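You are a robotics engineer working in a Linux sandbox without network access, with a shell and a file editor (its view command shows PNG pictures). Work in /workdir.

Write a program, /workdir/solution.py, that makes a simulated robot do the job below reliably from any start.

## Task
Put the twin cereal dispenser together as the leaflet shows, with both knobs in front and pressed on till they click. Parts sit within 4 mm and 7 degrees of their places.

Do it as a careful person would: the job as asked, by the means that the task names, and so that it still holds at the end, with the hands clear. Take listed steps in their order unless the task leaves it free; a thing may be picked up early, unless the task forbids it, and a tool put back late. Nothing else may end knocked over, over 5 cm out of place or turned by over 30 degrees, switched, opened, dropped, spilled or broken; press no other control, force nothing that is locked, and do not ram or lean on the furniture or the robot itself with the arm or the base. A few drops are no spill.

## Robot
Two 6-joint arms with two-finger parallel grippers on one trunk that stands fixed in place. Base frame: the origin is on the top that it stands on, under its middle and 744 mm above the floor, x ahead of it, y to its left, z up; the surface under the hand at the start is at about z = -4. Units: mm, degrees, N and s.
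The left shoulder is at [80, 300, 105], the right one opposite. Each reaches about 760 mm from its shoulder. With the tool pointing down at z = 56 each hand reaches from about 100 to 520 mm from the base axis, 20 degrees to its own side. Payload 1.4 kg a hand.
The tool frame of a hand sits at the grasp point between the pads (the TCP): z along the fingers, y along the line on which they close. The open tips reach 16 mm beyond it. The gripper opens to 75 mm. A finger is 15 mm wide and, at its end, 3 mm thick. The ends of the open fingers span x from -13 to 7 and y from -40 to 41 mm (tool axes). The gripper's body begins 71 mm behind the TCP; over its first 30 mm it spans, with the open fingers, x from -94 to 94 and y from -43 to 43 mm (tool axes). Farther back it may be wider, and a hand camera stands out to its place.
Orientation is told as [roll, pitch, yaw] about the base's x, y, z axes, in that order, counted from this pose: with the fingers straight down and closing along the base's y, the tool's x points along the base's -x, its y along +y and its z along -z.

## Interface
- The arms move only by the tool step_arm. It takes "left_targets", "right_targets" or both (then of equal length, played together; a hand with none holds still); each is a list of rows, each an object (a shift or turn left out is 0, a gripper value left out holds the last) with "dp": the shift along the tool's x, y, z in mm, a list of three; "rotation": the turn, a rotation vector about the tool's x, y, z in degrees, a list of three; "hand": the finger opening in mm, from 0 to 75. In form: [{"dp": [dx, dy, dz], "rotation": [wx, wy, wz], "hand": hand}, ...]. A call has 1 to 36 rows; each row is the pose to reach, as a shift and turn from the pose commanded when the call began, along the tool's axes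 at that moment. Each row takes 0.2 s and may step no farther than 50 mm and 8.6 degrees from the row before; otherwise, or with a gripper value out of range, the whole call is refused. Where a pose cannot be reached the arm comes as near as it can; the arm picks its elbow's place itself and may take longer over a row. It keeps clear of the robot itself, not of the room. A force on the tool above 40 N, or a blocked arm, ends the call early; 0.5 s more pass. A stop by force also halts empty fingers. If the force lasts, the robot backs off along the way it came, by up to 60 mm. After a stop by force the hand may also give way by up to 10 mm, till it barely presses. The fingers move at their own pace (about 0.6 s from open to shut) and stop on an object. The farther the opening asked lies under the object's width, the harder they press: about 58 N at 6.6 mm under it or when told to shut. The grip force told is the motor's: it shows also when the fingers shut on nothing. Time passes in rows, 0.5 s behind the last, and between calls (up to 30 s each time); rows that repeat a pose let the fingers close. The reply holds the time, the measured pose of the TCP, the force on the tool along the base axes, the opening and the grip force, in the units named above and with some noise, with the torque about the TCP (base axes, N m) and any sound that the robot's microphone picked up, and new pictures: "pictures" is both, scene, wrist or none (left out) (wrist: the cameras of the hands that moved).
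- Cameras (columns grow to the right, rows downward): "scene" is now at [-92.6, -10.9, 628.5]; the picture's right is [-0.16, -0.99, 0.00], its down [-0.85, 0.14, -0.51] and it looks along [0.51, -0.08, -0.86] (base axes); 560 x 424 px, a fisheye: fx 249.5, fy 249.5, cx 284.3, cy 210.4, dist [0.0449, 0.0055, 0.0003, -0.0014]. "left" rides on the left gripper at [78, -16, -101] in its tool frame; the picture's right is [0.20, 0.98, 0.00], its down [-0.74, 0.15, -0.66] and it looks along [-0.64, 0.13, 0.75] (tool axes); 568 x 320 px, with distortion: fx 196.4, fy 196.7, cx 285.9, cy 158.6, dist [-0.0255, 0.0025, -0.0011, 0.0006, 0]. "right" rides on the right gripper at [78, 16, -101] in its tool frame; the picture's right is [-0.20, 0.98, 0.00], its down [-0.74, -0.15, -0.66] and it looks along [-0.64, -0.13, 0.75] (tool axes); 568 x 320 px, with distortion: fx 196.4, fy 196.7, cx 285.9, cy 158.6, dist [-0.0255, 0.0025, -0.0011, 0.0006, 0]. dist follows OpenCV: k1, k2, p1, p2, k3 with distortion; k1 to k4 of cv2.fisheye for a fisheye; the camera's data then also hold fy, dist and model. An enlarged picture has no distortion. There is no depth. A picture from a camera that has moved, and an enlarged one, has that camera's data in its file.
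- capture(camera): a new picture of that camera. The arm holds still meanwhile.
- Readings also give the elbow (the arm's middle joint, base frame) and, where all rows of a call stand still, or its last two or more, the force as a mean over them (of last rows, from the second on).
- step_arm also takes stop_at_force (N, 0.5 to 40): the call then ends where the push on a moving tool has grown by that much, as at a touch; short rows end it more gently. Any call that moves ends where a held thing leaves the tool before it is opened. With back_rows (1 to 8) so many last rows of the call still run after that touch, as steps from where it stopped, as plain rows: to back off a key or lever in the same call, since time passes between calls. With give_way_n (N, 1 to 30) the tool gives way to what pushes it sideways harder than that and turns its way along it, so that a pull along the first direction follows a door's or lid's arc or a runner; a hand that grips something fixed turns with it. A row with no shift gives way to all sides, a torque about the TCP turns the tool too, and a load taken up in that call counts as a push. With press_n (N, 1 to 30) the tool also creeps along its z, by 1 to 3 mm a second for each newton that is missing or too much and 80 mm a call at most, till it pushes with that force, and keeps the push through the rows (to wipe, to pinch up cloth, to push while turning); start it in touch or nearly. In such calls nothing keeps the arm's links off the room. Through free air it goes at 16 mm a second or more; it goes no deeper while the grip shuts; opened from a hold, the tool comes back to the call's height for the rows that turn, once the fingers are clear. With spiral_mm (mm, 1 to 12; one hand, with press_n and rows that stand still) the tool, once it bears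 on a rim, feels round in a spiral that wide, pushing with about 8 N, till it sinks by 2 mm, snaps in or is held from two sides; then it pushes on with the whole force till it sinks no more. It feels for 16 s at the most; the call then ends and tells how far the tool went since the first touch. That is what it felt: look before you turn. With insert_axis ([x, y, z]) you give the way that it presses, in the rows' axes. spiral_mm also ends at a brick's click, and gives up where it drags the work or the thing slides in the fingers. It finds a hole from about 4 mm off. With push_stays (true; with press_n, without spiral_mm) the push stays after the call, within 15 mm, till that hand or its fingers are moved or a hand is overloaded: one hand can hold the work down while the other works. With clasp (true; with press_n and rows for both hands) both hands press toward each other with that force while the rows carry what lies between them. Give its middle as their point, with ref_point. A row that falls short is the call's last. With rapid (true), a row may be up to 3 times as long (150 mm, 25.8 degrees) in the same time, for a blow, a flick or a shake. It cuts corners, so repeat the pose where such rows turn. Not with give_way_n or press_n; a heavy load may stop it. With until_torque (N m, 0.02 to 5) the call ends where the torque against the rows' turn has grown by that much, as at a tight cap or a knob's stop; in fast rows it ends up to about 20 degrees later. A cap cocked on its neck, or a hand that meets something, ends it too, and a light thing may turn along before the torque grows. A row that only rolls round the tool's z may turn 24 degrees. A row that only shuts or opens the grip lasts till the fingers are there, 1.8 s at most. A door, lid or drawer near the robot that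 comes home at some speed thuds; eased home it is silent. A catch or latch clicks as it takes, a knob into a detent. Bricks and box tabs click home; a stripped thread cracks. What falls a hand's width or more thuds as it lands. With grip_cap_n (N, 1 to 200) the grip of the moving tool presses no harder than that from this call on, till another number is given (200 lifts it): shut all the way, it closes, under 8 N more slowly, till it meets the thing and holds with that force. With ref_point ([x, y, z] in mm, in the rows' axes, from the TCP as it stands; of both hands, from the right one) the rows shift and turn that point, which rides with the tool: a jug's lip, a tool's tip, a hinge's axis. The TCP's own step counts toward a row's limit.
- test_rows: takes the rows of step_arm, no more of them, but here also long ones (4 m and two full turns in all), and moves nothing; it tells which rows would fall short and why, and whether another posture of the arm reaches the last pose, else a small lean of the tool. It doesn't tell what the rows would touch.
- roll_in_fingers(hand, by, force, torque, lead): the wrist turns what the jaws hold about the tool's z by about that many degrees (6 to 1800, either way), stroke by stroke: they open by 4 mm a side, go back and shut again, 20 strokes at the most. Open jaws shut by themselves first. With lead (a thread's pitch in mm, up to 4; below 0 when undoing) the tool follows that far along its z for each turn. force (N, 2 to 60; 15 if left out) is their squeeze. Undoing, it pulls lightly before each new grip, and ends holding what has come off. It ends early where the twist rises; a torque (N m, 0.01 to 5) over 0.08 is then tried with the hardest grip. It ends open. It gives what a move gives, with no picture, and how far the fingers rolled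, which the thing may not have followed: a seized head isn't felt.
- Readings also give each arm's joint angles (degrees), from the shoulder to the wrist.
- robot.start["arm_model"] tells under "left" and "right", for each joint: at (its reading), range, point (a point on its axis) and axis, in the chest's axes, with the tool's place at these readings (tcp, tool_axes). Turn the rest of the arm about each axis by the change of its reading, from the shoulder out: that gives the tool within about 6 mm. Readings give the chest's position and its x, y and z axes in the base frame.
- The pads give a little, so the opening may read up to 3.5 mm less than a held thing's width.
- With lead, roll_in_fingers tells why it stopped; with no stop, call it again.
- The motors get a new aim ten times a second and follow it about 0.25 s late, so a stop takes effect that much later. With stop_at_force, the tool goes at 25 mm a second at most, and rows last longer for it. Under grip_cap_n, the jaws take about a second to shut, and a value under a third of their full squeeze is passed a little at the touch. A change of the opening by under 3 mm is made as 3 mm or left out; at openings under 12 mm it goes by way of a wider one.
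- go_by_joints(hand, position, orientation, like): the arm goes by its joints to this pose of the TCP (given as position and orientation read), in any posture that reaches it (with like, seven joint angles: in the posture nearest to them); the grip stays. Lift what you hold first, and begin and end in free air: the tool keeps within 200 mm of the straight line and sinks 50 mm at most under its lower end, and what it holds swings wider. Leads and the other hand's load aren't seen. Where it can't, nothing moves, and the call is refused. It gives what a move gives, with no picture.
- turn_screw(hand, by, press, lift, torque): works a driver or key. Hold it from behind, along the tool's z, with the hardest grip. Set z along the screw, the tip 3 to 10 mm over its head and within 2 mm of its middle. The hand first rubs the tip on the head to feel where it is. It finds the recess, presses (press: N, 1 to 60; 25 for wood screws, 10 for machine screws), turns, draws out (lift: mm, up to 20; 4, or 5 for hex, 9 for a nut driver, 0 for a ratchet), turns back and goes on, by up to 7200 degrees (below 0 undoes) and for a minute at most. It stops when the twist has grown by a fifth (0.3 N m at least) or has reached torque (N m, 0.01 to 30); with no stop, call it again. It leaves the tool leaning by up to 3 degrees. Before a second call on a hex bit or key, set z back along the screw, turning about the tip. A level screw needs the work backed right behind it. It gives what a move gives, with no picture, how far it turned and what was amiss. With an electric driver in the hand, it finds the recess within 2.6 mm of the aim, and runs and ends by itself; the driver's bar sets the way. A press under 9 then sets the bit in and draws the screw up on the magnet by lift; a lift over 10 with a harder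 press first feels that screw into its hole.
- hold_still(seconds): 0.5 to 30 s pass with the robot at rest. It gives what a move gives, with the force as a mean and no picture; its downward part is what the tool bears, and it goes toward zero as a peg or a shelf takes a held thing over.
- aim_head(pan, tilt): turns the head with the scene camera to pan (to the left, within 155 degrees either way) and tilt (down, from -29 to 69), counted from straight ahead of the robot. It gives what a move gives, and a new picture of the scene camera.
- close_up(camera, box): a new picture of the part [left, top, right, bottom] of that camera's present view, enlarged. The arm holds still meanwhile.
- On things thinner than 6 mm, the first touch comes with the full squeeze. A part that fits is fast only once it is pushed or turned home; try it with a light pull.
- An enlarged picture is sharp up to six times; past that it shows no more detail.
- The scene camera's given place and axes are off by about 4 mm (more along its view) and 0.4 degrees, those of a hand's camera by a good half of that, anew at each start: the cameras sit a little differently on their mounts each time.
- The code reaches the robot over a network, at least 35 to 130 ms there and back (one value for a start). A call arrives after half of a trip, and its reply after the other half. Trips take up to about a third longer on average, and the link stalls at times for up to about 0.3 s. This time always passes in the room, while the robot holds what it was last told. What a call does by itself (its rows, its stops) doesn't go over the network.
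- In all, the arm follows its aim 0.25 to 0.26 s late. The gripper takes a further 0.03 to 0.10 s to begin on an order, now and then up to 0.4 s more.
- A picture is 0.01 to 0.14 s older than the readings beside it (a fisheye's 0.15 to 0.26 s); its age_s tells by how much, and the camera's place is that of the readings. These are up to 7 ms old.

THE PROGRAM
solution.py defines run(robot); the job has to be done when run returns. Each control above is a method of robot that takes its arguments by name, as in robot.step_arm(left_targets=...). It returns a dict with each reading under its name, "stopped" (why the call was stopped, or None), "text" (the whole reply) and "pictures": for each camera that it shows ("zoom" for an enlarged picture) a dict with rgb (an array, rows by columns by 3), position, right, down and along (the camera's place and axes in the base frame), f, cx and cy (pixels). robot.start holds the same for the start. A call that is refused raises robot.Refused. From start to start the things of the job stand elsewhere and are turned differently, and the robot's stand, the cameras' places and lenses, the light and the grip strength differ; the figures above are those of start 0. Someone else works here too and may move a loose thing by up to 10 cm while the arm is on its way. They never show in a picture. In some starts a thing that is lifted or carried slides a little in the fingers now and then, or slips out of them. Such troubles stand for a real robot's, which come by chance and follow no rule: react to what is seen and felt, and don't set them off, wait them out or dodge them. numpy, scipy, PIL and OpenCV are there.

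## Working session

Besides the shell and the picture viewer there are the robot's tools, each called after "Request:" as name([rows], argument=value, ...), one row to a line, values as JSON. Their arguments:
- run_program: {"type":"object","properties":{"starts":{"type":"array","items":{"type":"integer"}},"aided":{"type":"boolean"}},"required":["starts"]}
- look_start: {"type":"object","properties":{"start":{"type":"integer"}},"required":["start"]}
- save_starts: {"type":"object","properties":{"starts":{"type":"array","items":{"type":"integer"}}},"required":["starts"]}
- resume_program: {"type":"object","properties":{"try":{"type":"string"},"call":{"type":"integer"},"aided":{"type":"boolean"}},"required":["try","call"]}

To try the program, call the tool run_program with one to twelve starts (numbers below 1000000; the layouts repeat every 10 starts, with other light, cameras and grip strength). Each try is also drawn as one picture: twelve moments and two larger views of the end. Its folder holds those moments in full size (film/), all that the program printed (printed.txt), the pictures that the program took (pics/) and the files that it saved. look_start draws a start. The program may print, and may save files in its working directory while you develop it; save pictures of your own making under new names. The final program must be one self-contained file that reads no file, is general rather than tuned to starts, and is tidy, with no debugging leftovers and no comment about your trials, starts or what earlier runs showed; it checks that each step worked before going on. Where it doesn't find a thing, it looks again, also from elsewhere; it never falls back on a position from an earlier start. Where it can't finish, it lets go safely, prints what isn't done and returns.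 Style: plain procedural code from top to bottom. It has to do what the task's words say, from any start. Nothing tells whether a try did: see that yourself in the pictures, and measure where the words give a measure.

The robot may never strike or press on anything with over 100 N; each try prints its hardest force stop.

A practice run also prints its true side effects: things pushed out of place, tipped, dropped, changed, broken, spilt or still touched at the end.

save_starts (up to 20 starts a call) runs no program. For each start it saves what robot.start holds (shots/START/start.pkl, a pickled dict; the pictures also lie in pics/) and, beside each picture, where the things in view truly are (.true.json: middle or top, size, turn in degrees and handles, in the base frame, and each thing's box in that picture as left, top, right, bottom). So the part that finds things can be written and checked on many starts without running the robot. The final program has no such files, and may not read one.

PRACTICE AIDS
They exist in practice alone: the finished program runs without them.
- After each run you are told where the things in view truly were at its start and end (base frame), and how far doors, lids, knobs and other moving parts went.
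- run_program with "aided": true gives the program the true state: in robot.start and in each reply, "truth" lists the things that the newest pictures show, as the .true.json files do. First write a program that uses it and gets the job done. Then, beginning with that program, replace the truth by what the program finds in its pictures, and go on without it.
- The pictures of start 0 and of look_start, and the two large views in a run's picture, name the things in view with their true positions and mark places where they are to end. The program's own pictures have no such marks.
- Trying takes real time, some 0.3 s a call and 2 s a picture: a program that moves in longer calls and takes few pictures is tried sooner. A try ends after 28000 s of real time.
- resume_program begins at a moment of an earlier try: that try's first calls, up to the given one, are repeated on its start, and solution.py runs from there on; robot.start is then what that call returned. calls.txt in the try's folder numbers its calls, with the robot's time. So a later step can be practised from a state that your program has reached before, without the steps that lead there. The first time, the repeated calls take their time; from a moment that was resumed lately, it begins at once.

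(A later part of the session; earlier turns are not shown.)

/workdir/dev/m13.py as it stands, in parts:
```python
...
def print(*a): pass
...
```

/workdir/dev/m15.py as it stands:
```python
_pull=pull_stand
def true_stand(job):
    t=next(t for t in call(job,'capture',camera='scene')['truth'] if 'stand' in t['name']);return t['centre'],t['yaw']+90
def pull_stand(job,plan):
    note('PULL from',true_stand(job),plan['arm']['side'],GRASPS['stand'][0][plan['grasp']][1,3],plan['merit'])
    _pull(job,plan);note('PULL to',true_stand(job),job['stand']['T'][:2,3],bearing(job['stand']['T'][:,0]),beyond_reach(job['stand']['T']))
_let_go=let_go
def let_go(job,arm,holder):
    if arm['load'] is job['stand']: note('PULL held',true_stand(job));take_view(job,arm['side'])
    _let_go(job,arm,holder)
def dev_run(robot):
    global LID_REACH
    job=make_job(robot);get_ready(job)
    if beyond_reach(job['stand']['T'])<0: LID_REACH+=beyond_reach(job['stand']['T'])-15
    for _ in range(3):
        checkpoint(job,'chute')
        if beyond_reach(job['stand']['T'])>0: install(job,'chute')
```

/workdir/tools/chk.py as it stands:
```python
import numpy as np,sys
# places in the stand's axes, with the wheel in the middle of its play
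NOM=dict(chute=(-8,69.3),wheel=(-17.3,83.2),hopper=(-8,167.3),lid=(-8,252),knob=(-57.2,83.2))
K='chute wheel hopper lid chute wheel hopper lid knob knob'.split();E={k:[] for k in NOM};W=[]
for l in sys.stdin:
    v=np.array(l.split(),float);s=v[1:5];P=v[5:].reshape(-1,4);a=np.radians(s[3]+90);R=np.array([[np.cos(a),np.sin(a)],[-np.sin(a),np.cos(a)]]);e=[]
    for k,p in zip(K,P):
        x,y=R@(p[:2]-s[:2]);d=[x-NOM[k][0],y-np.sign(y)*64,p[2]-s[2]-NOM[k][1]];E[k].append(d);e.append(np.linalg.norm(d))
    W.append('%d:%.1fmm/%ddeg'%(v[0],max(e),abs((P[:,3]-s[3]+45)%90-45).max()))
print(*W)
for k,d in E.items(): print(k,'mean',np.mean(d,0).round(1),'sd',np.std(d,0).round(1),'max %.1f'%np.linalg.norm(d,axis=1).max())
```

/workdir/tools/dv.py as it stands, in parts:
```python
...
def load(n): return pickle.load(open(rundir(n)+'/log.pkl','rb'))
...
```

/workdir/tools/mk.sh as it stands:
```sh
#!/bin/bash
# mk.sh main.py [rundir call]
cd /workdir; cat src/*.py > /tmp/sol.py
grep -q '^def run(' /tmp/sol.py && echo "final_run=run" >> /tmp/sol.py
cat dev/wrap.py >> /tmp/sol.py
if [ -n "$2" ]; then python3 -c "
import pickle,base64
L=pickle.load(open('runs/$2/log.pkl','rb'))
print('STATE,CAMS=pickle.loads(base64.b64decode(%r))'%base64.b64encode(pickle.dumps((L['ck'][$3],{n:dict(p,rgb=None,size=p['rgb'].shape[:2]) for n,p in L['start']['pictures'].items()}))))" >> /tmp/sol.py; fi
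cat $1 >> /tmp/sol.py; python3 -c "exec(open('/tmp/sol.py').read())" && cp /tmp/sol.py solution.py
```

Request:
run_program(starts=[910,911,912,913,914,915,916,917,918,919])

```text
start 910: the program ran to its end; ended at 1064 s after 768 calls; force stops 0; side effects: none; picture: runs/056_start910/film.png
truly, at the start (base frame, mm): dispenser stand middle [381.0, 75.0, 48.0], turned -99.0 degrees; dispenser chute middle [241.0, 307.0, 23.0], turned -138.0 degrees; paddle wheel middle [259.0, 401.0, 12.0], turned -76.0 degrees; cereal hopper middle [442.0, 312.0, 67.0], turned -94.0 degrees; hopper lid middle [459.0, 490.0, 8.0], turned -101.0 degrees; dispenser chute middle [140.0, 16.0, 23.0], turned -61.0 degrees; paddle wheel middle [222.0, -106.0, 12.0], turned -116.0 degrees; cereal hopper middle [389.0, -148.0, 67.0], turned -110.0 degrees; hopper lid middle [394.0, -343.0, 8.0], turned -85.0 degrees; dispenser knob middle [306.0, 492.0, 8.0], turned -114.0 degrees; dispenser knob middle [233.0, -220.0, 8.0], turned -130.0 degrees; oatmeal box middle [639.0, -340.0, 77.0], turned -102.0 degrees; oatmeal box middle [609.0, -487.0, 77.0], turned -102.0 degrees; cereal dispenser leaflet middle [694.0, 391.0, 124.0], turned -100.0 degrees
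truly, at the end (base frame, mm): dispenser stand middle [382.0, 75.0, 48.0], turned -99.0 degrees; dispenser chute middle [384.0, 139.0, 118.0], turned -99.0 degrees; paddle wheel middle [374.0, 140.0, 131.0], turned -100.0 degrees; cereal hopper middle [384.0, 139.0, 216.0], turned -99.0 degrees; hopper lid middle [384.0, 140.0, 300.0], turned -99.0 degrees; dispenser chute middle [364.0, 13.0, 118.0], turned -100.0 degrees; paddle wheel middle [355.0, 14.0, 131.0], turned -100.0 degrees; cereal hopper middle [365.0, 13.0, 216.0], turned -100.0 degrees; hopper lid middle [364.0, 13.0, 300.0], turned -100.0 degrees; dispenser knob middle [335.0, 147.0, 131.0], turned -100.0 degrees; dispenser knob middle [316.0, 21.0, 131.0], turned -100.0 degrees
Trying again: the right arm stopped: stopped in row 4 (right hand): the held thing left the tool; the commanded pose is now the measured one.

start 911: the program ran to its end; ended at 1120 s after 837 calls; force stops 0; side effects: none; picture: runs/056_start911/film.png
truly, at the start (base frame, mm): dispenser stand middle [370.0, 101.0, 56.0], turned -86.0 degrees; dispenser chute middle [172.0, 202.0, 31.0], turned -105.0 degrees; paddle wheel middle [248.0, 323.0, 21.0], turned -106.0 degrees; cereal hopper middle [398.0, 322.0, 75.0], turned -88.0 degrees; hopper lid middle [380.0, 520.0, 16.0], turned -95.0 degrees; dispenser chute middle [226.0, -50.0, 31.0], turned -79.0 degrees; paddle wheel middle [269.0, -184.0, 21.0], turned -116.0 degrees; cereal hopper middle [451.0, -122.0, 75.0], turned -84.0 degrees; hopper lid middle [517.0, -274.0, 16.0], turned -57.0 degrees; dispenser knob middle [128.0, 442.0, 16.0], turned -88.0 degrees; dispenser knob middle [393.0, -330.0, 16.0], turned -89.0 degrees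; cereal dispenser leaflet middle [634.0, 403.0, 132.0], turned -87.0 degrees; oatmeal box middle [733.0, -233.0, 85.0], turned -88.0 degrees; oatmeal box middle [739.0, -383.0, 85.0], turned -88.0 degrees
truly, at the end (base frame, mm): dispenser stand middle [370.0, 101.0, 56.0], turned -86.0 degrees; dispenser chute middle [359.0, 164.0, 126.0], turned -86.0 degrees; paddle wheel middle [350.0, 163.0, 140.0], turned -86.0 degrees; cereal hopper middle [359.0, 164.0, 224.0], turned -87.0 degrees; hopper lid middle [359.0, 165.0, 308.0], turned -87.0 degrees; dispenser chute middle [366.0, 36.0, 126.0], turned -86.0 degrees; paddle wheel middle [357.0, 35.0, 140.0], turned -85.0 degrees; cereal hopper middle [367.0, 37.0, 224.0], turned -86.0 degrees; hopper lid middle [366.0, 37.0, 308.0], turned -86.0 degrees; dispenser knob middle [310.0, 161.0, 140.0], turned -86.0 degrees; dispenser knob middle [318.0, 32.0, 140.0], turned -85.0 degrees

start 912: the program ran to its end; ended at 1149 s after 841 calls; force stops 0; side effects: none; picture: runs/056_start912/film.png
truly, at the start (base frame, mm): dispenser stand middle [383.0, 61.0, 55.0], turned -96.0 degrees; dispenser chute middle [233.0, 219.0, 30.0], turned -79.0 degrees; paddle wheel middle [359.0, 329.0, 19.0], turned -69.0 degrees; cereal hopper middle [528.0, 256.0, 74.0], turned -116.0 degrees; hopper lid middle [548.0, 442.0, 15.0], turned -130.0 degrees; dispenser chute middle [189.0, -77.0, 30.0], turned -110.0 degrees; paddle wheel middle [154.0, -149.0, 19.0], turned -103.0 degrees; cereal hopper middle [363.0, -174.0, 74.0], turned -115.0 degrees; hopper lid middle [314.0, -322.0, 15.0], turned -101.0 degrees; dispenser knob middle [350.0, 422.0, 15.0], turned -102.0 degrees;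 dispenser knob middle [114.0, -204.0, 15.0], turned -94.0 degrees; oatmeal box middle [637.0, -375.0, 84.0], turned -105.0 degrees; oatmeal box middle [598.0, -520.0, 84.0], turned -105.0 degrees; cereal dispenser leaflet middle [741.0, 307.0, 131.0], turned -102.0 degrees
truly, at the end (base frame, mm): dispenser stand middle [383.0, 61.0, 55.0], turned -96.0 degrees; dispenser chute middle [382.0, 126.0, 125.0], turned -96.0 degrees; paddle wheel middle [373.0, 127.0, 138.0], turned -96.0 degrees; cereal hopper middle [383.0, 126.0, 223.0], turned -96.0 degrees; hopper lid middle [382.0, 126.0, 307.0], turned -96.0 degrees; dispenser chute middle [368.0, -1.0, 125.0], turned -96.0 degrees; paddle wheel middle [359.0, 0.0, 138.0], turned -96.0 degrees; cereal hopper middle [368.0, -1.0, 223.0], turned -96.0 degrees; hopper lid middle [368.0, -1.0, 307.0], turned -97.0 degrees; dispenser knob middle [333.0, 132.0, 138.0], turned -96.0 degrees; dispenser knob middle [320.0, 4.0, 138.0], turned -96.0 degrees
Trying again: a chute is not where it was.
Trying again: the left arm stopped: stopped in row 10 (left hand): the held thing left the tool; the commanded pose is now the measured one.

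start 913: the program ran to its end; ended at 1122 s after 764 calls; force stops 0; side effects: none; picture: runs/056_start913/film.png
truly, at the start (base frame, mm): dispenser stand middle [412.0, 86.0, 47.0], turned -93.0 degrees; dispenser chute middle [219.0, 258.0, 22.0], turned -70.0 degrees; paddle wheel middle [206.0, 374.0, 12.0], turned -62.0 degrees; cereal hopper middle [428.0, 330.0, 66.0], turned -82.0 degrees; hopper lid middle [411.0, 514.0, 7.0], turned -100.0 degrees; dispenser chute middle [185.0, -42.0, 22.0], turned -92.0 degrees; paddle wheel middle [247.0, -131.0, 12.0], turned -61.0 degrees; cereal hopper middle [390.0, -141.0, 66.0], turned -97.0 degrees; hopper lid middle [440.0, -295.0, 7.0], turned -115.0 degrees; dispenser knob middle [315.0, 370.0, 7.0], turned -84.0 degrees; dispenser knob middle [319.0, -311.0, 7.0], turned -67.0 degrees; cereal dispenser leaflet middle [657.0, 467.0, 123.0], turned -94.0 degrees; oatmeal box middle [704.0, -270.0, 76.0], turned -91.0 degrees; oatmeal box middle [702.0, -420.0, 76.0], turned -91.0 degrees
truly, at the end (base frame, mm): dispenser stand middle [412.0, 86.0, 47.0], turned -93.0 degrees; dispenser chute middle [408.0, 151.0, 117.0], turned -93.0 degrees; paddle wheel middle [398.0, 151.0, 131.0], turned -93.0 degrees; cereal hopper middle [408.0, 151.0, 215.0], turned -93.0 degrees; hopper lid middle [408.0, 152.0, 299.0], turned -93.0 degrees; dispenser chute middle [401.0, 23.0, 117.0], turned -92.0 degrees; paddle wheel middle [391.0, 23.0, 131.0], turned -92.0 degrees; cereal hopper middle [402.0, 22.0, 215.0], turned -92.0 degrees; hopper lid middle [401.0, 23.0, 299.0], turned -93.0 degrees; dispenser knob middle [358.0, 153.0, 131.0], turned -93.0 degrees; dispenser knob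 middle [351.0, 24.0, 131.0], turned -92.0 degrees

start 914: the program ran to its end; ended at 1101 s after 866 calls; force stops 0; side effects: none; picture: runs/056_start914/film.png
truly, at the start (base frame, mm): dispenser stand middle [448.0, 81.0, 49.0], turned -91.0 degrees; dispenser chute middle [221.0, 197.0, 23.0], turned -128.0 degrees; paddle wheel middle [282.0, 379.0, 13.0], turned -118.0 degrees; cereal hopper middle [467.0, 320.0, 67.0], turned -114.0 degrees; hopper lid middle [473.0, 502.0, 9.0], turned -111.0 degrees; dispenser chute middle [232.0, -99.0, 23.0], turned -91.0 degrees; paddle wheel middle [324.0, -133.0, 13.0], turned -109.0 degrees; cereal hopper middle [504.0, -165.0, 67.0], turned -107.0 degrees; hopper lid middle [338.0, -281.0, 9.0], turned -102.0 degrees; dispenser knob middle [324.0, 467.0, 9.0], turned -123.0 degrees; dispenser knob middle [213.0, -274.0, 9.0], turned -82.0 degrees; oatmeal box middle [656.0, -327.0, 77.0], turned -102.0 degrees; oatmeal box middle [626.0, -473.0, 77.0], turned -102.0 degrees; cereal dispenser leaflet middle [688.0, 432.0, 125.0], turned -104.0 degrees
truly, at the end (base frame, mm): dispenser stand middle [419.0, 94.0, 49.0], turned -87.0 degrees; dispenser chute middle [407.0, 158.0, 118.0], turned -88.0 degrees; paddle wheel middle [399.0, 158.0, 132.0], turned -89.0 degrees; cereal hopper middle [408.0, 158.0, 216.0], turned -88.0 degrees; hopper lid middle [408.0, 158.0, 301.0], turned -88.0 degrees; dispenser chute middle [414.0, 30.0, 118.0], turned -87.0 degrees; paddle wheel middle [406.0, 29.0, 132.0], turned -86.0 degrees; cereal hopper middle [414.0, 31.0, 216.0], turned -87.0 degrees; hopper lid middle [414.0, 31.0, 301.0], turned -87.0 degrees; dispenser knob middle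 [359.0, 157.0, 132.0], turned -89.0 degrees; dispenser knob middle [366.0, 26.0, 132.0], turned -86.0 degrees

start 915: the simulator could not run this start; take another

start 916: the program ran to its end; ended at 1217 s after 800 calls; force stops 0; side effects: none; picture: runs/056_start916/film.png
truly, at the start (base frame, mm): dispenser stand middle [410.0, 60.0, 53.0], turned -103.0 degrees; dispenser chute middle [289.0, 212.0, 27.0], turned -133.0 degrees; paddle wheel middle [229.0, 370.0, 17.0], turned -110.0 degrees; cereal hopper middle [465.0, 280.0, 71.0], turned -95.0 degrees; hopper lid middle [524.0, 464.0, 13.0], turned -108.0 degrees; dispenser chute middle [186.0, -85.0, 27.0], turned -55.0 degrees; paddle wheel middle [281.0, -162.0, 17.0], turned -124.0 degrees; cereal hopper middle [430.0, -169.0, 71.0], turned -110.0 degrees; hopper lid middle [339.0, -338.0, 13.0], turned -78.0 degrees; dispenser knob middle [381.0, 493.0, 12.0], turned -105.0 degrees; dispenser knob middle [173.0, -264.0, 12.0], turned -98.0 degrees; oatmeal box middle [668.0, -346.0, 81.0], turned -101.0 degrees; oatmeal box middle [639.0, -493.0, 81.0], turned -101.0 degrees; cereal dispenser leaflet middle [700.0, 330.0, 129.0], turned -103.0 degrees
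truly, at the end (base frame, mm): dispenser stand middle [410.0, 60.0, 53.0], turned -103.0 degrees; dispenser chute middle [418.0, 124.0, 122.0], turned -103.0 degrees; paddle wheel middle [408.0, 126.0, 136.0], turned -104.0 degrees; cereal hopper middle [418.0, 124.0, 220.0], turned -103.0 degrees; hopper lid middle [419.0, 125.0, 305.0], turned -104.0 degrees; dispenser chute middle [387.0, 0.0, 122.0], turned -103.0 degrees; paddle wheel middle [378.0, 3.0, 136.0], turned -103.0 degrees; cereal hopper middle [387.0, 1.0, 220.0], turned -104.0 degrees; hopper lid middle [387.0, 2.0, 305.0], turned -104.0 degrees; dispenser knob middle [370.0, 136.0, 136.0], turned -104.0 degrees; dispenser knob middle [339.0, 12.0, 136.0], turned -103.0 degrees
Trying again: the right arm stopped: stopped in row 13 (right hand): the held thing left the tool; the commanded pose is now the measured one.

start 917: the program ran to its end; ended at 1024 s after 737 calls; force stops 0; side effects: none; picture: runs/056_start917/film.png
truly, at the start (base frame, mm): dispenser stand middle [382.0, 61.0, 56.0], turned -104.0 degrees; dispenser chute middle [201.0, 240.0, 30.0], turned -132.0 degrees; paddle wheel middle [318.0, 347.0, 20.0], turned -98.0 degrees; cereal hopper middle [446.0, 271.0, 74.0], turned -103.0 degrees; hopper lid middle [475.0, 455.0, 16.0], turned -111.0 degrees; dispenser chute middle [230.0, -123.0, 30.0], turned -50.0 degrees; paddle wheel middle [211.0, -215.0, 20.0], turned -84.0 degrees; cereal hopper middle [430.0, -174.0, 74.0], turned -109.0 degrees; hopper lid middle [394.0, -357.0, 16.0], turned -122.0 degrees; dispenser knob middle [368.0, 426.0, 15.0], turned -92.0 degrees; dispenser knob middle [224.0, -306.0, 15.0], turned -125.0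 degrees; oatmeal box middle [666.0, -344.0, 84.0], turned -99.0 degrees; oatmeal box middle [643.0, -492.0, 84.0], turned -99.0 degrees
truly, at the end (base frame, mm): dispenser stand middle [382.0, 61.0, 56.0], turned -104.0 degrees; dispenser chute middle [390.0, 125.0, 125.0], turned -104.0 degrees; paddle wheel middle [383.0, 127.0, 139.0], turned -104.0 degrees; cereal hopper middle [391.0, 125.0, 223.0], turned -104.0 degrees; hopper lid middle [391.0, 125.0, 308.0], turned -104.0 degrees; dispenser chute middle [359.0, 1.0, 125.0], turned -103.0 degrees; paddle wheel middle [352.0, 3.0, 139.0], turned -103.0 degrees; cereal hopper middle [360.0, 1.0, 223.0], turned -103.0 degrees; hopper lid middle [360.0, 2.0, 308.0], turned -104.0 degrees; dispenser knob middle [344.0, 137.0, 139.0], turned -104.0 degrees; dispenser knob middle [313.0, 12.0, 139.0], turned -103.0 degrees

start 918: the program ran to its end; ended at 1123 s after 859 calls; force stops 0; side effects: none; picture: runs/056_start918/film.png
truly, at the start (base frame, mm): dispenser stand middle [380.0, 36.0, 52.0], turned -100.0 degrees; dispenser chute middle [357.0, 251.0, 26.0], turned -123.0 degrees; paddle wheel middle [225.0, 333.0, 16.0], turned -94.0 degrees; cereal hopper middle [497.0, 258.0, 70.0], turned -111.0 degrees; hopper lid middle [533.0, 425.0, 12.0], turned -94.0 degrees; dispenser chute middle [323.0, -166.0, 26.0], turned -121.0 degrees; paddle wheel middle [138.0, -113.0, 16.0], turned -115.0 degrees; cereal hopper middle [463.0, -211.0, 70.0], turned -108.0 degrees; hopper lid middle [286.0, -360.0, 12.0], turned -132.0 degrees; dispenser knob middle [425.0, 466.0, 12.0], turned -68.0 degrees; dispenser knob middle [233.0, -224.0, 12.0], turned -77.0 degrees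; oatmeal box middle [623.0, -393.0, 80.0], turned -105.0 degrees; oatmeal box middle [584.0, -538.0, 80.0], turned -105.0 degrees
truly, at the end (base frame, mm): dispenser stand middle [380.0, 36.0, 52.0], turned -100.0 degrees; dispenser chute middle [384.0, 101.0, 121.0], turned -100.0 degrees; paddle wheel middle [376.0, 103.0, 135.0], turned -101.0 degrees; cereal hopper middle [384.0, 100.0, 219.0], turned -100.0 degrees; hopper lid middle [384.0, 101.0, 304.0], turned -100.0 degrees; dispenser chute middle [361.0, -25.0, 121.0], turned -99.0 degrees; paddle wheel middle [352.0, -24.0, 135.0], turned -98.0 degrees; cereal hopper middle [361.0, -25.0, 219.0], turned -99.0 degrees; hopper lid middle [360.0, -24.0, 304.0], turned -99.0 degrees; dispenser knob middle [337.0, 110.0, 135.0], turned -101.0 degrees; dispenser knob middle [312.0, -19.0, 135.0], turned -98.0 degrees
Trying again: a hopper is not where it was.

start 919: the program ran to its end; ended at 1217 s after 838 calls; force stops 0; side effects: none; picture: runs/056_start919/film.png
truly, at the start (base frame, mm): dispenser stand middle [391.0, 188.0, 56.0], turned -86.0 degrees; dispenser chute middle [161.0, 310.0, 31.0], turned -84.0 degrees; paddle wheel middle [223.0, 415.0, 21.0], turned -69.0 degrees; cereal hopper middle [377.0, 408.0, 75.0], turned -78.0 degrees; hopper lid middle [364.0, 608.0, 16.0], turned -128.0 degrees; dispenser chute middle [127.0, 39.0, 31.0], turned -61.0 degrees; paddle wheel middle [192.0, -97.0, 21.0], turned -89.0 degrees; cereal hopper middle [387.0, -34.0, 75.0], turned -85.0 degrees; hopper lid middle [365.0, -169.0, 16.0], turned -91.0 degrees; dispenser knob middle [188.0, 527.0, 16.0], turned -56.0 degrees; dispenser knob middle [266.0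, -185.0, 16.0], turned -67.0 degrees; oatmeal box middle [694.0, -302.0, 85.0], turned -87.0 degrees; oatmeal box middle [685.0, -152.0, 85.0], turned -87.0 degrees; cereal dispenser leaflet middle [589.0, 461.0, 133.0], turned -81.0 degrees
truly, at the end (base frame, mm): dispenser stand middle [391.0, 188.0, 56.0], turned -86.0 degrees; dispenser chute middle [379.0, 252.0, 126.0], turned -86.0 degrees; paddle wheel middle [370.0, 251.0, 140.0], turned -87.0 degrees; cereal hopper middle [379.0, 252.0, 224.0], turned -86.0 degrees; hopper lid middle [379.0, 253.0, 308.0], turned -86.0 degrees; dispenser chute middle [387.0, 123.0, 126.0], turned -86.0 degrees; paddle wheel middle [378.0, 122.0, 140.0], turned -85.0 degrees; cereal hopper middle [387.0, 123.0, 224.0], turned -86.0 degrees; hopper lid middle [387.0, 124.0, 308.0], turned -86.0 degrees; dispenser knob middle [330.0, 249.0, 140.0], turned -87.0 degrees; dispenser knob middle [338.0, 119.0, 140.0], turned -85.0 degrees
Trying again: the left arm stopped: stopped in row 11 (left hand): the held thing left the tool; the commanded pose is now the measured one.
```

```bash
cd /workdir && cat > /tmp/ends056.txt <<'E'
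910 382 75 48 -99 384 139 118 -99 374 140 131 -100 384 139 216 -99 384 140 300 -99 364 13 118 -100 355 14 131 -100 365 13 216 -100 364 13 300 -100 335 147 131 -100 316 21 131 -100
911 370 101 56 -86 359 164 126 -86 350 163 140 -86 359 164 224 -87 359 165 308 -87 366 36 126 -86 357 35 140 -85 367 37 224 -86 366 37 308 -86 310 161 140 -86 318 32 140 -85
912 383 61 55 -96 382 126 125 -96 373 127 138 -96 383 126 223 -96 382 126 307 -96 368 -1 125 -96 359 0 138 -96 368 -1 223 -96 368 -1 307 -97 333 132 138 -96 320 4 138 -96
913 412 86 47 -93 408 151 117 -93 398 151 131 -93 408 151 215 -93 408 152 299 -93 401 23 117 -92 391 23 131 -92 402 22 215 -92 401 23 299 -93 358 153 131 -93 351 24 131 -92
914 419 94 49 -87 407 158 118 -88 399 158 132 -89 408 158 216 -88 408 158 301 -88 414 30 118 -87 406 29 132 -86 414 31 216 -87 414 31 301 -87 359 157 132 -89 366 26 132 -86
916 410 60 53 -103 418 124 122 -103 408 126 136 -104 418 124 220 -103 419 125 305 -104 387 0 122 -103 378 3 136 -103 387 1 220 -104 387 2 305 -104 370 136 136 -104 339 12 136 -103
917 382 61 56 -104 390 125 125 -104 383 127 139 -104 391 125 223 -104 391 125 308 -104 359 1 125 -103 352 3 139 -103 360 1 223 -103 360 2 308 -104 344 137 139 -104 313 12 139 -103
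918 380 36 52 -100 384 101 121 -100 376 103 135 -101 384 100 219 -100 384 101 304 -100 361 -25 121 -99 352 -24 135 -98 361 -25 219 -99 360 -24 304 -99 337 110 135 -101 312 -19 135 -98
919 391 188 56 -86 379 252 126 -86 370 251 140 -87 379 252 224 -86 379 253 308 -86 387 123 126 -86 378 122 140 -85 387 123 224 -86 387 124 308 -86 330 249 140 -87 338 119 140 -85
E
python3 tools/chk.py < /tmp/ends056.txt; sed 's/)-15$/)-55/' dev/m15.py > dev/m18.py; tools/mk.sh dev/m18.py
```

```text
910:1.3mm/1deg 911:2.0mm/1deg 912:1.5mm/1deg 913:1.8mm/1deg 914:2.1mm/2deg 916:2.7mm/1deg 917:2.3mm/1deg 918:2.5mm/2deg 919:1.8mm/1deg
chute mean [0.1 0.2 0.3] sd [0.6 0.5 0.5] max 1.6
wheel mean [0.5 0.1 0.1] sd [1.  0.7 0.5] max 2.3
hopper mean [0.5 0.3 0.3] sd [0.7 0.6 0.5] max 1.8
lid mean [0.2 0.9 0. ] sd [0.9 0.6 0. ] max 2.7
knob mean [0.5 0.2 0.1] sd [0.9 1.1 0.5] max 2.5
```

Request:
run_program(starts=[914], aided=true)

```text
start 914: the program ran to its end; ended at 296 s after 266 calls; force stops 0; side effects: none; picture: runs/057_start914/film.png
truly, at the start (base frame, mm): dispenser stand middle [448.0, 81.0, 49.0], turned -91.0 degrees; dispenser chute middle [221.0, 197.0, 23.0], turned -128.0 degrees; paddle wheel middle [282.0, 379.0, 13.0], turned -118.0 degrees; cereal hopper middle [467.0, 320.0, 67.0], turned -114.0 degrees; hopper lid middle [473.0, 502.0, 9.0], turned -111.0 degrees; dispenser chute middle [232.0, -99.0, 23.0], turned -91.0 degrees; paddle wheel middle [324.0, -133.0, 13.0], turned -109.0 degrees; cereal hopper middle [504.0, -165.0, 67.0], turned -107.0 degrees; hopper lid middle [338.0, -281.0, 9.0], turned -102.0 degrees; dispenser knob middle [324.0, 467.0, 9.0], turned -123.0 degrees; dispenser knob middle [213.0, -274.0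, 9.0], turned -82.0 degrees; oatmeal box middle [656.0, -327.0, 77.0], turned -102.0 degrees; oatmeal box middle [626.0, -473.0, 77.0], turned -102.0 degrees; cereal dispenser leaflet middle [688.0, 432.0, 125.0], turned -104.0 degrees
truly, at the end (base frame, mm): dispenser stand middle [299.0, 149.0, 49.0], turned -88.0 degrees; dispenser chute middle [151.0, 80.0, 23.0], turned -155.0 degrees; paddle wheel middle [282.0, 379.0, 13.0], turned -118.0 degrees; cereal hopper middle [467.0, 320.0, 67.0], turned -114.0 degrees; hopper lid middle [473.0, 502.0, 9.0], turned -111.0 degrees; dispenser chute middle [232.0, -99.0, 23.0], turned -91.0 degrees; paddle wheel middle [324.0, -133.0, 13.0], turned -109.0 degrees; cereal hopper middle [504.0, -165.0, 67.0], turned -107.0 degrees; hopper lid middle [338.0, -281.0, 9.0], turned -102.0 degrees; dispenser knob middle [324.0, 467.0, 9.0], turned -123.0 degrees; dispenser knob middle [213.0, -274.0, 9.0], turned -82.0 degrees
Looking again: the stand is not where it was.
75 89s WRONG stand [448.0, 81.0, 49.0] [-91.97  32.9    0.     0.     0.     1.84]
```

```bash
cd /workdir && cp /tmp/solution_056.py solution.py; grep -h "PULL\|pulled\|SETBACK" $(ls -d runs/* | tail -1)/notes.txt | cut -c1-170
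```

```text
45 78s SETBACK the stand is not where it was
200 216s PULL from ([356.0, 116.0, 49.0], 1.0) left 107.40 9.33
215 244s pulled [-51.96  30.     0.  ] [ 0.26 -0.5  -0.79  4.73 -1.43  5.67] [ 5.  -4.8 -5.8] 36.50
216 244s PULL held ([307.0, 145.0, 49.0], 2.0)
226 253s PULL to ([307.0, 145.0, 49.0], 2.0) [308.67 144.59] 2.38 1.23
240 253s PULL from ([307.0, 145.0, 49.0], 2.0) left 107.40 17.06
255 282s pulled [-7.07  7.07  0.  ] [ 0.55 -0.56 -1.25  5.05 -3.96  0.52] [ 6.4 -7.5 -6.4] 36.50
256 282s PULL held ([299.0, 149.0, 49.0], 2.0)
266 291s PULL to ([299.0, 149.0, 49.0], 2.0) [300.36 148.62] 2.12 -7.85
```

```bash
cd /workdir && cmp solution.py /tmp/solution_056.py && python3 - <<'E'
import pickle
L=pickle.load(open('runs/057_start914/log.pkl','rb'));last=None
for e in L['log']:
    for t in e[3].get('truth',[]):
        if 'chute' in t['name'] and t['centre'][1]>0 and t['centre']!=last: last=t['centre'];print(e[0],e[1],last,e[3].get('left_position'),e[3].get('right_position'),e[3].get('left_wrist_force'))
E
```

```text
1 aim_head [221.0, 197.0, 23.0] [242.4, 490.9, 135.5] [396.1, -295.3, 123.9] [0.0, 0.5, 0.5]
177 step_arm [221.0, 196.0, 56.0] [194.6, 187.6, 85.9] [282.5, -299.7, 436.0] [-0.8, -0.1, -2.0]
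179 step_arm [156.0, 76.0, 54.0] [128.0, 83.1, 83.9] [282.5, -299.7, 436.0] [-0.5, -0.8, -0.4]
181 step_arm [150.0, 81.0, 31.0] [123.3, 88.0, 61.8] [282.5, -299.7, 436.0] [0.0, 0.1, 0.1]
182 step_arm [151.0, 79.0, 34.0] [124.0, 86.0, 64.4] [282.5, -299.7, 436.0] [-0.2, -0.1, 0.0]
183 step_arm [151.0, 79.0, 24.0] [123.8, 85.3, 54.1] [282.5, -299.7, 436.0] [-0.5, -0.2, 5.2]
184 step_arm [151.0, 80.0, 24.0] [123.2, 86.1, 54.7] [282.5, -299.7, 436.0] [0.1, -1.4, -0.4]
185 step_arm [151.0, 80.0, 23.0] [123.1, 86.0, 54.6] [282.5, -299.7, 436.0] [0.3, -0.6, -0.7]
```

Request:
run_program(starts=[920,921,922,923,924,925,926,927,928,929])

```text
start 920: the program ran to its end; ended at 1078 s after 818 calls; force stops 0; side effects: none; picture: runs/058_start920/film.png
truly, at the start (base frame, mm): dispenser stand middle [381.0, 75.0, 56.0], turned -99.0 degrees; dispenser chute middle [241.0, 307.0, 30.0], turned -138.0 degrees; paddle wheel middle [259.0, 401.0, 20.0], turned -76.0 degrees; cereal hopper middle [442.0, 312.0, 74.0], turned -94.0 degrees; hopper lid middle [459.0, 490.0, 16.0], turned -101.0 degrees; dispenser chute middle [140.0, 16.0, 30.0], turned -61.0 degrees; paddle wheel middle [222.0, -106.0, 20.0], turned -116.0 degrees; cereal hopper middle [389.0, -148.0, 74.0], turned -110.0 degrees; hopper lid middle [394.0, -343.0, 16.0], turned -85.0 degrees; dispenser knob middle [306.0, 492.0, 16.0], turned -114.0 degrees; dispenser knob middle [233.0, -220.0, 16.0], turned -130.0 degrees; oatmeal box middle [639.0, -340.0, 84.0], turned -102.0 degrees; oatmeal box middle [609.0, -487.0, 84.0], turned -102.0 degrees; cereal dispenser leaflet middle [694.0, 391.0, 132.0], turned -100.0 degrees
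truly, at the end (base frame, mm): dispenser stand middle [382.0, 75.0, 56.0], turned -99.0 degrees; dispenser chute middle [384.0, 140.0, 125.0], turned -99.0 degrees; paddle wheel middle [374.0, 141.0, 139.0], turned -99.0 degrees; cereal hopper middle [385.0, 139.0, 223.0], turned -99.0 degrees; hopper lid middle [385.0, 140.0, 307.0], turned -99.0 degrees; dispenser chute middle [365.0, 13.0, 125.0], turned -99.0 degrees; paddle wheel middle [357.0, 15.0, 139.0], turned -98.0 degrees; cereal hopper middle [365.0, 14.0, 223.0], turned -99.0 degrees; hopper lid middle [365.0, 14.0, 308.0], turned -99.0 degrees; dispenser knob middle [335.0, 147.0, 139.0], turned -99.0 degrees; dispenser knob middle [317.0, 21.0, 139.0], turned -98.0 degrees
Trying again: a chute is not where it was.

start 921: the program ran to its end; ended at 1373 s after 912 calls; force stops 0; side effects: none; picture: runs/058_start921/film.png
truly, at the start (base frame, mm): dispenser stand middle [370.0, 101.0, 54.0], turned -86.0 degrees; dispenser chute middle [172.0, 202.0, 28.0], turned -105.0 degrees; paddle wheel middle [248.0, 323.0, 18.0], turned -106.0 degrees; cereal hopper middle [398.0, 322.0, 72.0], turned -88.0 degrees; hopper lid middle [380.0, 520.0, 14.0], turned -95.0 degrees; dispenser chute middle [226.0, -50.0, 28.0], turned -79.0 degrees; paddle wheel middle [269.0, -184.0, 18.0], turned -116.0 degrees; cereal hopper middle [451.0, -122.0, 72.0], turned -84.0 degrees; hopper lid middle [517.0, -274.0, 14.0], turned -57.0 degrees; dispenser knob middle [128.0, 442.0, 13.0], turned -88.0 degrees; dispenser knob middle [393.0, -330.0, 13.0], turned -89.0 degrees; cereal dispenser leaflet middle [634.0, 403.0, 130.0], turned -87.0 degrees; oatmeal box middle [733.0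, -233.0, 82.0], turned -88.0 degrees; oatmeal box middle [739.0, -383.0, 82.0], turned -88.0 degrees
truly, at the end (base frame, mm): dispenser stand middle [370.0, 101.0, 54.0], turned -86.0 degrees; dispenser chute middle [358.0, 164.0, 123.0], turned -87.0 degrees; paddle wheel middle [350.0, 163.0, 137.0], turned -87.0 degrees; cereal hopper middle [359.0, 164.0, 221.0], turned -87.0 degrees; hopper lid middle [359.0, 164.0, 306.0], turned -87.0 degrees; dispenser chute middle [367.0, 36.0, 123.0], turned -85.0 degrees; paddle wheel middle [358.0, 35.0, 137.0], turned -85.0 degrees; cereal hopper middle [367.0, 37.0, 221.0], turned -85.0 degrees; hopper lid middle [368.0, 37.0, 306.0], turned -85.0 degrees; dispenser knob middle [310.0, 161.0, 137.0], turned -87.0 degrees; dispenser knob middle [318.0, 32.0, 137.0], turned -85.0 degrees
Trying again: the left arm stopped: stopped in row 13 (left hand): the held thing left the tool; the commanded pose is now the measured one.
Trying again: a chute is not where it was.
Trying again: the left arm stopped: out of reach.
Trying again: the left arm stopped: stopped in row 7 (left hand): the held thing left the tool; the commanded pose is now the measured one.
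Trying again: the right arm stopped: stopped in row 5 (right hand): the held thing left the tool; the commanded pose is now the measured one.

start 922: the program ran to its end; ended at 1185 s after 844 calls; force stops 0; side effects: none; picture: runs/058_start922/film.png
truly, at the start (base frame, mm): dispenser stand middle [383.0, 61.0, 51.0], turned -96.0 degrees; dispenser chute middle [233.0, 219.0, 25.0], turned -79.0 degrees; paddle wheel middle [359.0, 329.0, 15.0], turned -69.0 degrees; cereal hopper middle [528.0, 256.0, 69.0], turned -116.0 degrees; hopper lid middle [548.0, 442.0, 11.0], turned -130.0 degrees; dispenser chute middle [189.0, -77.0, 25.0], turned -110.0 degrees; paddle wheel middle [154.0, -149.0, 15.0], turned -103.0 degrees; cereal hopper middle [363.0, -174.0, 69.0], turned -116.0 degrees; hopper lid middle [314.0, -322.0, 11.0], turned -101.0 degrees; dispenser knob middle [350.0, 422.0, 11.0], turned -102.0 degrees; dispenser knob middle [114.0, -204.0, 11.0], turned -94.0 degrees; oatmeal box middle [637.0, -375.0, 79.0], turned -105.0 degrees; oatmeal box middle [598.0, -520.0, 79.0], turned -105.0 degrees; cereal dispenser leaflet middle [741.0, 307.0, 127.0], turned -102.0 degrees
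truly, at the end (base frame, mm): dispenser stand middle [383.0, 61.0, 51.0], turned -96.0 degrees; dispenser chute middle [383.0, 126.0, 120.0], turned -96.0 degrees; paddle wheel middle [374.0, 127.0, 134.0], turned -96.0 degrees; cereal hopper middle [383.0, 126.0, 218.0], turned -96.0 degrees; hopper lid middle [383.0, 126.0, 303.0], turned -96.0 degrees; dispenser chute middle [368.0, -2.0, 120.0], turned -96.0 degrees; paddle wheel middle [360.0, -1.0, 134.0], turned -96.0 degrees; cereal hopper middle [367.0, -2.0, 218.0], turned -97.0 degrees; hopper lid middle [367.0, -1.0, 303.0], turned -97.0 degrees; dispenser knob middle [334.0, 131.0, 134.0], turned -96.0 degrees; dispenser knob middle [320.0, 4.0, 134.0], turned -96.0 degrees

start 923: the program ran to its end; ended at 1112 s after 829 calls; force stops 0; side effects: none; picture: runs/058_start923/film.png
truly, at the start (base frame, mm): dispenser stand middle [412.0, 86.0, 52.0], turned -93.0 degrees; dispenser chute middle [219.0, 258.0, 27.0], turned -70.0 degrees; paddle wheel middle [206.0, 374.0, 16.0], turned -62.0 degrees; cereal hopper middle [428.0, 330.0, 71.0], turned -82.0 degrees; hopper lid middle [411.0, 514.0, 12.0], turned -100.0 degrees; dispenser chute middle [185.0, -42.0, 27.0], turned -92.0 degrees; paddle wheel middle [247.0, -131.0, 16.0], turned -61.0 degrees; cereal hopper middle [390.0, -141.0, 71.0], turned -97.0 degrees; hopper lid middle [440.0, -295.0, 12.0], turned -115.0 degrees; dispenser knob middle [315.0, 370.0, 12.0], turned -84.0 degrees; dispenser knob middle [319.0, -311.0, 12.0], turned -67.0 degrees; oatmeal box middle [704.0, -270.0, 81.0], turned -91.0 degrees; oatmeal box middle [702.0, -420.0, 81.0], turned -91.0 degrees; cereal dispenser leaflet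 middle [657.0, 467.0, 128.0], turned -94.0 degrees
truly, at the end (base frame, mm): dispenser stand middle [412.0, 86.0, 52.0], turned -93.0 degrees; dispenser chute middle [408.0, 151.0, 122.0], turned -93.0 degrees; paddle wheel middle [399.0, 152.0, 135.0], turned -94.0 degrees; cereal hopper middle [408.0, 152.0, 220.0], turned -93.0 degrees; hopper lid middle [409.0, 152.0, 304.0], turned -93.0 degrees; dispenser chute middle [401.0, 23.0, 122.0], turned -92.0 degrees; paddle wheel middle [392.0, 24.0, 135.0], turned -92.0 degrees; cereal hopper middle [402.0, 22.0, 220.0], turned -92.0 degrees; hopper lid middle [403.0, 22.0, 304.0], turned -92.0 degrees; dispenser knob middle [359.0, 155.0, 135.0], turned -94.0 degrees; dispenser knob middle [352.0, 25.0, 135.0], turned -92.0 degrees

start 924: the simulator could not run this start; take another

start 925: the simulator could not run this start; take another

start 926: the program ran to its end; ended at 1261 s after 919 calls; force stops 0; side effects: none; picture: runs/058_start926/film.png
truly, at the start (base frame, mm): dispenser stand middle [410.0, 60.0, 53.0], turned -103.0 degrees; dispenser chute middle [289.0, 212.0, 28.0], turned -133.0 degrees; paddle wheel middle [229.0, 370.0, 17.0], turned -110.0 degrees; cereal hopper middle [465.0, 280.0, 72.0], turned -95.0 degrees; hopper lid middle [524.0, 464.0, 13.0], turned -108.0 degrees; dispenser chute middle [186.0, -85.0, 28.0], turned -55.0 degrees; paddle wheel middle [281.0, -162.0, 17.0], turned -124.0 degrees; cereal hopper middle [430.0, -169.0, 72.0], turned -110.0 degrees; hopper lid middle [339.0, -338.0, 13.0], turned -78.0 degrees; dispenser knob middle [381.0, 493.0, 13.0], turned -105.0 degrees; dispenser knob middle [173.0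, -264.0, 13.0], turned -98.0 degrees; oatmeal box middle [668.0, -346.0, 82.0], turned -101.0 degrees; oatmeal box middle [639.0, -493.0, 82.0], turned -101.0 degrees; cereal dispenser leaflet middle [700.0, 330.0, 129.0], turned -103.0 degrees
truly, at the end (base frame, mm): dispenser stand middle [332.0, 109.0, 53.0], turned -102.0 degrees; dispenser chute middle [338.0, 173.0, 123.0], turned -102.0 degrees; paddle wheel middle [328.0, 175.0, 136.0], turned -103.0 degrees; cereal hopper middle [338.0, 173.0, 221.0], turned -102.0 degrees; hopper lid middle [339.0, 173.0, 305.0], turned -102.0 degrees; dispenser chute middle [311.0, 48.0, 123.0], turned -103.0 degrees; paddle wheel middle [304.0, 50.0, 136.0], turned -104.0 degrees; cereal hopper middle [311.0, 48.0, 221.0], turned -103.0 degrees; hopper lid middle [312.0, 48.0, 305.0], turned -103.0 degrees; dispenser knob middle [289.0, 184.0, 136.0], turned -103.0 degrees; dispenser knob middle [266.0, 59.0, 136.0], turned -104.0 degrees
Trying again: the dispenser is not where it was.
Trying again: the left arm stopped: stopped in row 19 (left hand): the held thing left the tool; the commanded pose is now the measured one.

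start 927: the program ran to its end; ended at 1027 s after 721 calls; force stops 0; side effects: none; picture: runs/058_start927/film.png
truly, at the start (base frame, mm): dispenser stand middle [382.0, 61.0, 52.0], turned -104.0 degrees; dispenser chute middle [201.0, 240.0, 26.0], turned -132.0 degrees; paddle wheel middle [318.0, 347.0, 16.0], turned -98.0 degrees; cereal hopper middle [446.0, 271.0, 70.0], turned -103.0 degrees; hopper lid middle [475.0, 455.0, 12.0], turned -111.0 degrees; dispenser chute middle [230.0, -123.0, 26.0], turned -50.0 degrees; paddle wheel middle [211.0, -215.0, 16.0], turned -84.0 degrees; cereal hopper middle [430.0, -174.0, 70.0], turned -109.0 degrees; hopper lid middle [394.0, -357.0, 12.0], turned -122.0 degrees; dispenser knob middle [368.0, 426.0, 11.0], turned -92.0 degrees; dispenser knob middle [224.0, -306.0, 11.0], turned -125.0 degrees; oatmeal box middle [666.0, -344.0, 80.0], turned -99.0 degrees; oatmeal box middle [643.0, -492.0, 80.0], turned -99.0 degrees
truly, at the end (base frame, mm): dispenser stand middle [382.0, 61.0, 52.0], turned -104.0 degrees; dispenser chute middle [390.0, 125.0, 121.0], turned -105.0 degrees; paddle wheel middle [381.0, 127.0, 135.0], turned -106.0 degrees; cereal hopper middle [391.0, 125.0, 219.0], turned -105.0 degrees; hopper lid middle [391.0, 126.0, 304.0], turned -105.0 degrees; dispenser chute middle [358.0, 1.0, 121.0], turned -104.0 degrees; paddle wheel middle [350.0, 4.0, 135.0], turned -103.0 degrees; cereal hopper middle [358.0, 1.0, 219.0], turned -103.0 degrees; hopper lid middle [358.0, 2.0, 304.0], turned -103.0 degrees; dispenser knob middle [342.0, 138.0, 135.0], turned -106.0 degrees; dispenser knob middle [311.0, 12.0, 135.0], turned -103.0 degrees

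start 928: the program ran to its end; ended at 5053 s after 3370 calls; force stops 1, the hardest at 41 N; side effects: none; picture: runs/058_start928/film.png
truly, at the start (base frame, mm): dispenser stand middle [380.0, 36.0, 47.0], turned -100.0 degrees; dispenser chute middle [357.0, 251.0, 21.0], turned -123.0 degrees; paddle wheel middle [225.0, 333.0, 11.0], turned -94.0 degrees; cereal hopper middle [497.0, 258.0, 65.0], turned -111.0 degrees; hopper lid middle [533.0, 425.0, 7.0], turned -94.0 degrees; dispenser chute middle [323.0, -166.0, 21.0], turned -121.0 degrees; paddle wheel middle [138.0, -113.0, 11.0], turned -115.0 degrees; cereal hopper middle [463.0, -211.0, 65.0], turned -108.0 degrees; hopper lid middle [286.0, -360.0, 7.0], turned -132.0 degrees; dispenser knob middle [425.0, 466.0, 7.0], turned -68.0 degrees; dispenser knob middle [233.0, -224.0, 7.0], turned -77.0 degrees; oatmeal box middle [623.0, -393.0, 75.0], turned -105.0 degrees; oatmeal box middle [584.0, -538.0, 75.0], turned -105.0 degrees
truly, at the end (base frame, mm): dispenser stand middle [455.0, 35.0, 47.0], turned -133.0 degrees; dispenser chute middle [448.0, 381.0, 21.0], turned -80.0 degrees; paddle wheel middle [498.0, 89.0, 106.0], turned 159.0 degrees; cereal hopper middle [498.0, 256.0, 65.0], turned -108.0 degrees; hopper lid middle [533.0, 425.0, 7.0], turned -94.0 degrees; dispenser chute middle [405.0, -6.0, 116.0], turned -133.0 degrees; paddle wheel middle [399.0, 0.0, 130.0], turned -133.0 degrees; cereal hopper middle [463.0, -211.0, 65.0], turned -108.0 degrees; hopper lid middle [286.0, -360.0, 7.0], turned -132.0 degrees; dispenser knob middle [382.0, 184.0, 7.0], turned -107.0 degrees; dispenser knob middle [233.0, -224.0, 7.0], turned -77.0 degrees
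Trying again: the left arm stopped: stopped in row 17 (left hand): the held thing left the tool; the commanded pose is now the measured one.
Trying again: the left arm stopped: stopped in row 3 (left hand): the arm was blocked (hand on something outside); the commanded pose is now the measured one.
Trying again: the left arm stopped: stopped in row 8 (left hand): the force on the tool passed its limit at 41 N (the readings are from after the stop); the commanded pose is now the measured one.
Trying again: a knob is not where it was.
Trying again: a knob is not where it was.
Trying again: the knob does not go in.
Trying again: the knob does not go in.
Trying again: the dispenser is not where it was.
Trying again: the dispenser is not where it was.
Trying again: the dispenser is not where it was.
Trying again: the knob does not go in.
Trying again: the dispenser is not where it was.
Trying again: the knob does not go in.
Trying again: the knob does not go in.
Trying again: the knob does not go in.
Trying again: the knob does not go in.
Trying again: the knob does not go in.
Trying again: a knob is not where it was.
Not done: the knobs, hoppers, lids, as a knob could not be seated.

start 929: the program ran to its end; ended at 1074 s after 757 calls; force stops 0; side effects: none; picture: runs/058_start929/film.png
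truly, at the start (base frame, mm): dispenser stand middle [391.0, 188.0, 54.0], turned -86.0 degrees; dispenser chute middle [161.0, 310.0, 29.0], turned -84.0 degrees; paddle wheel middle [223.0, 415.0, 18.0], turned -69.0 degrees; cereal hopper middle [377.0, 408.0, 73.0], turned -78.0 degrees; hopper lid middle [364.0, 608.0, 14.0], turned -128.0 degrees; dispenser chute middle [127.0, 39.0, 29.0], turned -61.0 degrees; paddle wheel middle [192.0, -97.0, 18.0], turned -89.0 degrees; cereal hopper middle [387.0, -34.0, 73.0], turned -85.0 degrees; hopper lid middle [365.0, -169.0, 14.0], turned -91.0 degrees; dispenser knob middle [188.0, 527.0, 14.0], turned -56.0 degrees; dispenser knob middle [266.0, -185.0, 14.0], turned -67.0 degrees; oatmeal box middle [694.0, -302.0, 83.0], turned -87.0 degrees; oatmeal box middle [685.0, -152.0, 83.0], turned -87.0 degrees; cereal dispenser leaflet middle [589.0, 461.0, 130.0], turned -81.0 degrees
truly, at the end (base frame, mm): dispenser stand middle [391.0, 188.0, 54.0], turned -86.0 degrees; dispenser chute middle [378.0, 251.0, 124.0], turned -87.0 degrees; paddle wheel middle [370.0, 251.0, 138.0], turned -88.0 degrees; cereal hopper middle [379.0, 251.0, 222.0], turned -87.0 degrees; hopper lid middle [379.0, 252.0, 306.0], turned -87.0 degrees; dispenser chute middle [388.0, 123.0, 124.0], turned -86.0 degrees; paddle wheel middle [379.0, 123.0, 138.0], turned -85.0 degrees; cereal hopper middle [388.0, 123.0, 222.0], turned -86.0 degrees; hopper lid middle [389.0, 124.0, 306.0], turned -86.0 degrees; dispenser knob middle [330.0, 250.0, 138.0], turned -88.0 degrees; dispenser knob middle [339.0, 119.0, 138.0], turned -85.0 degrees
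```

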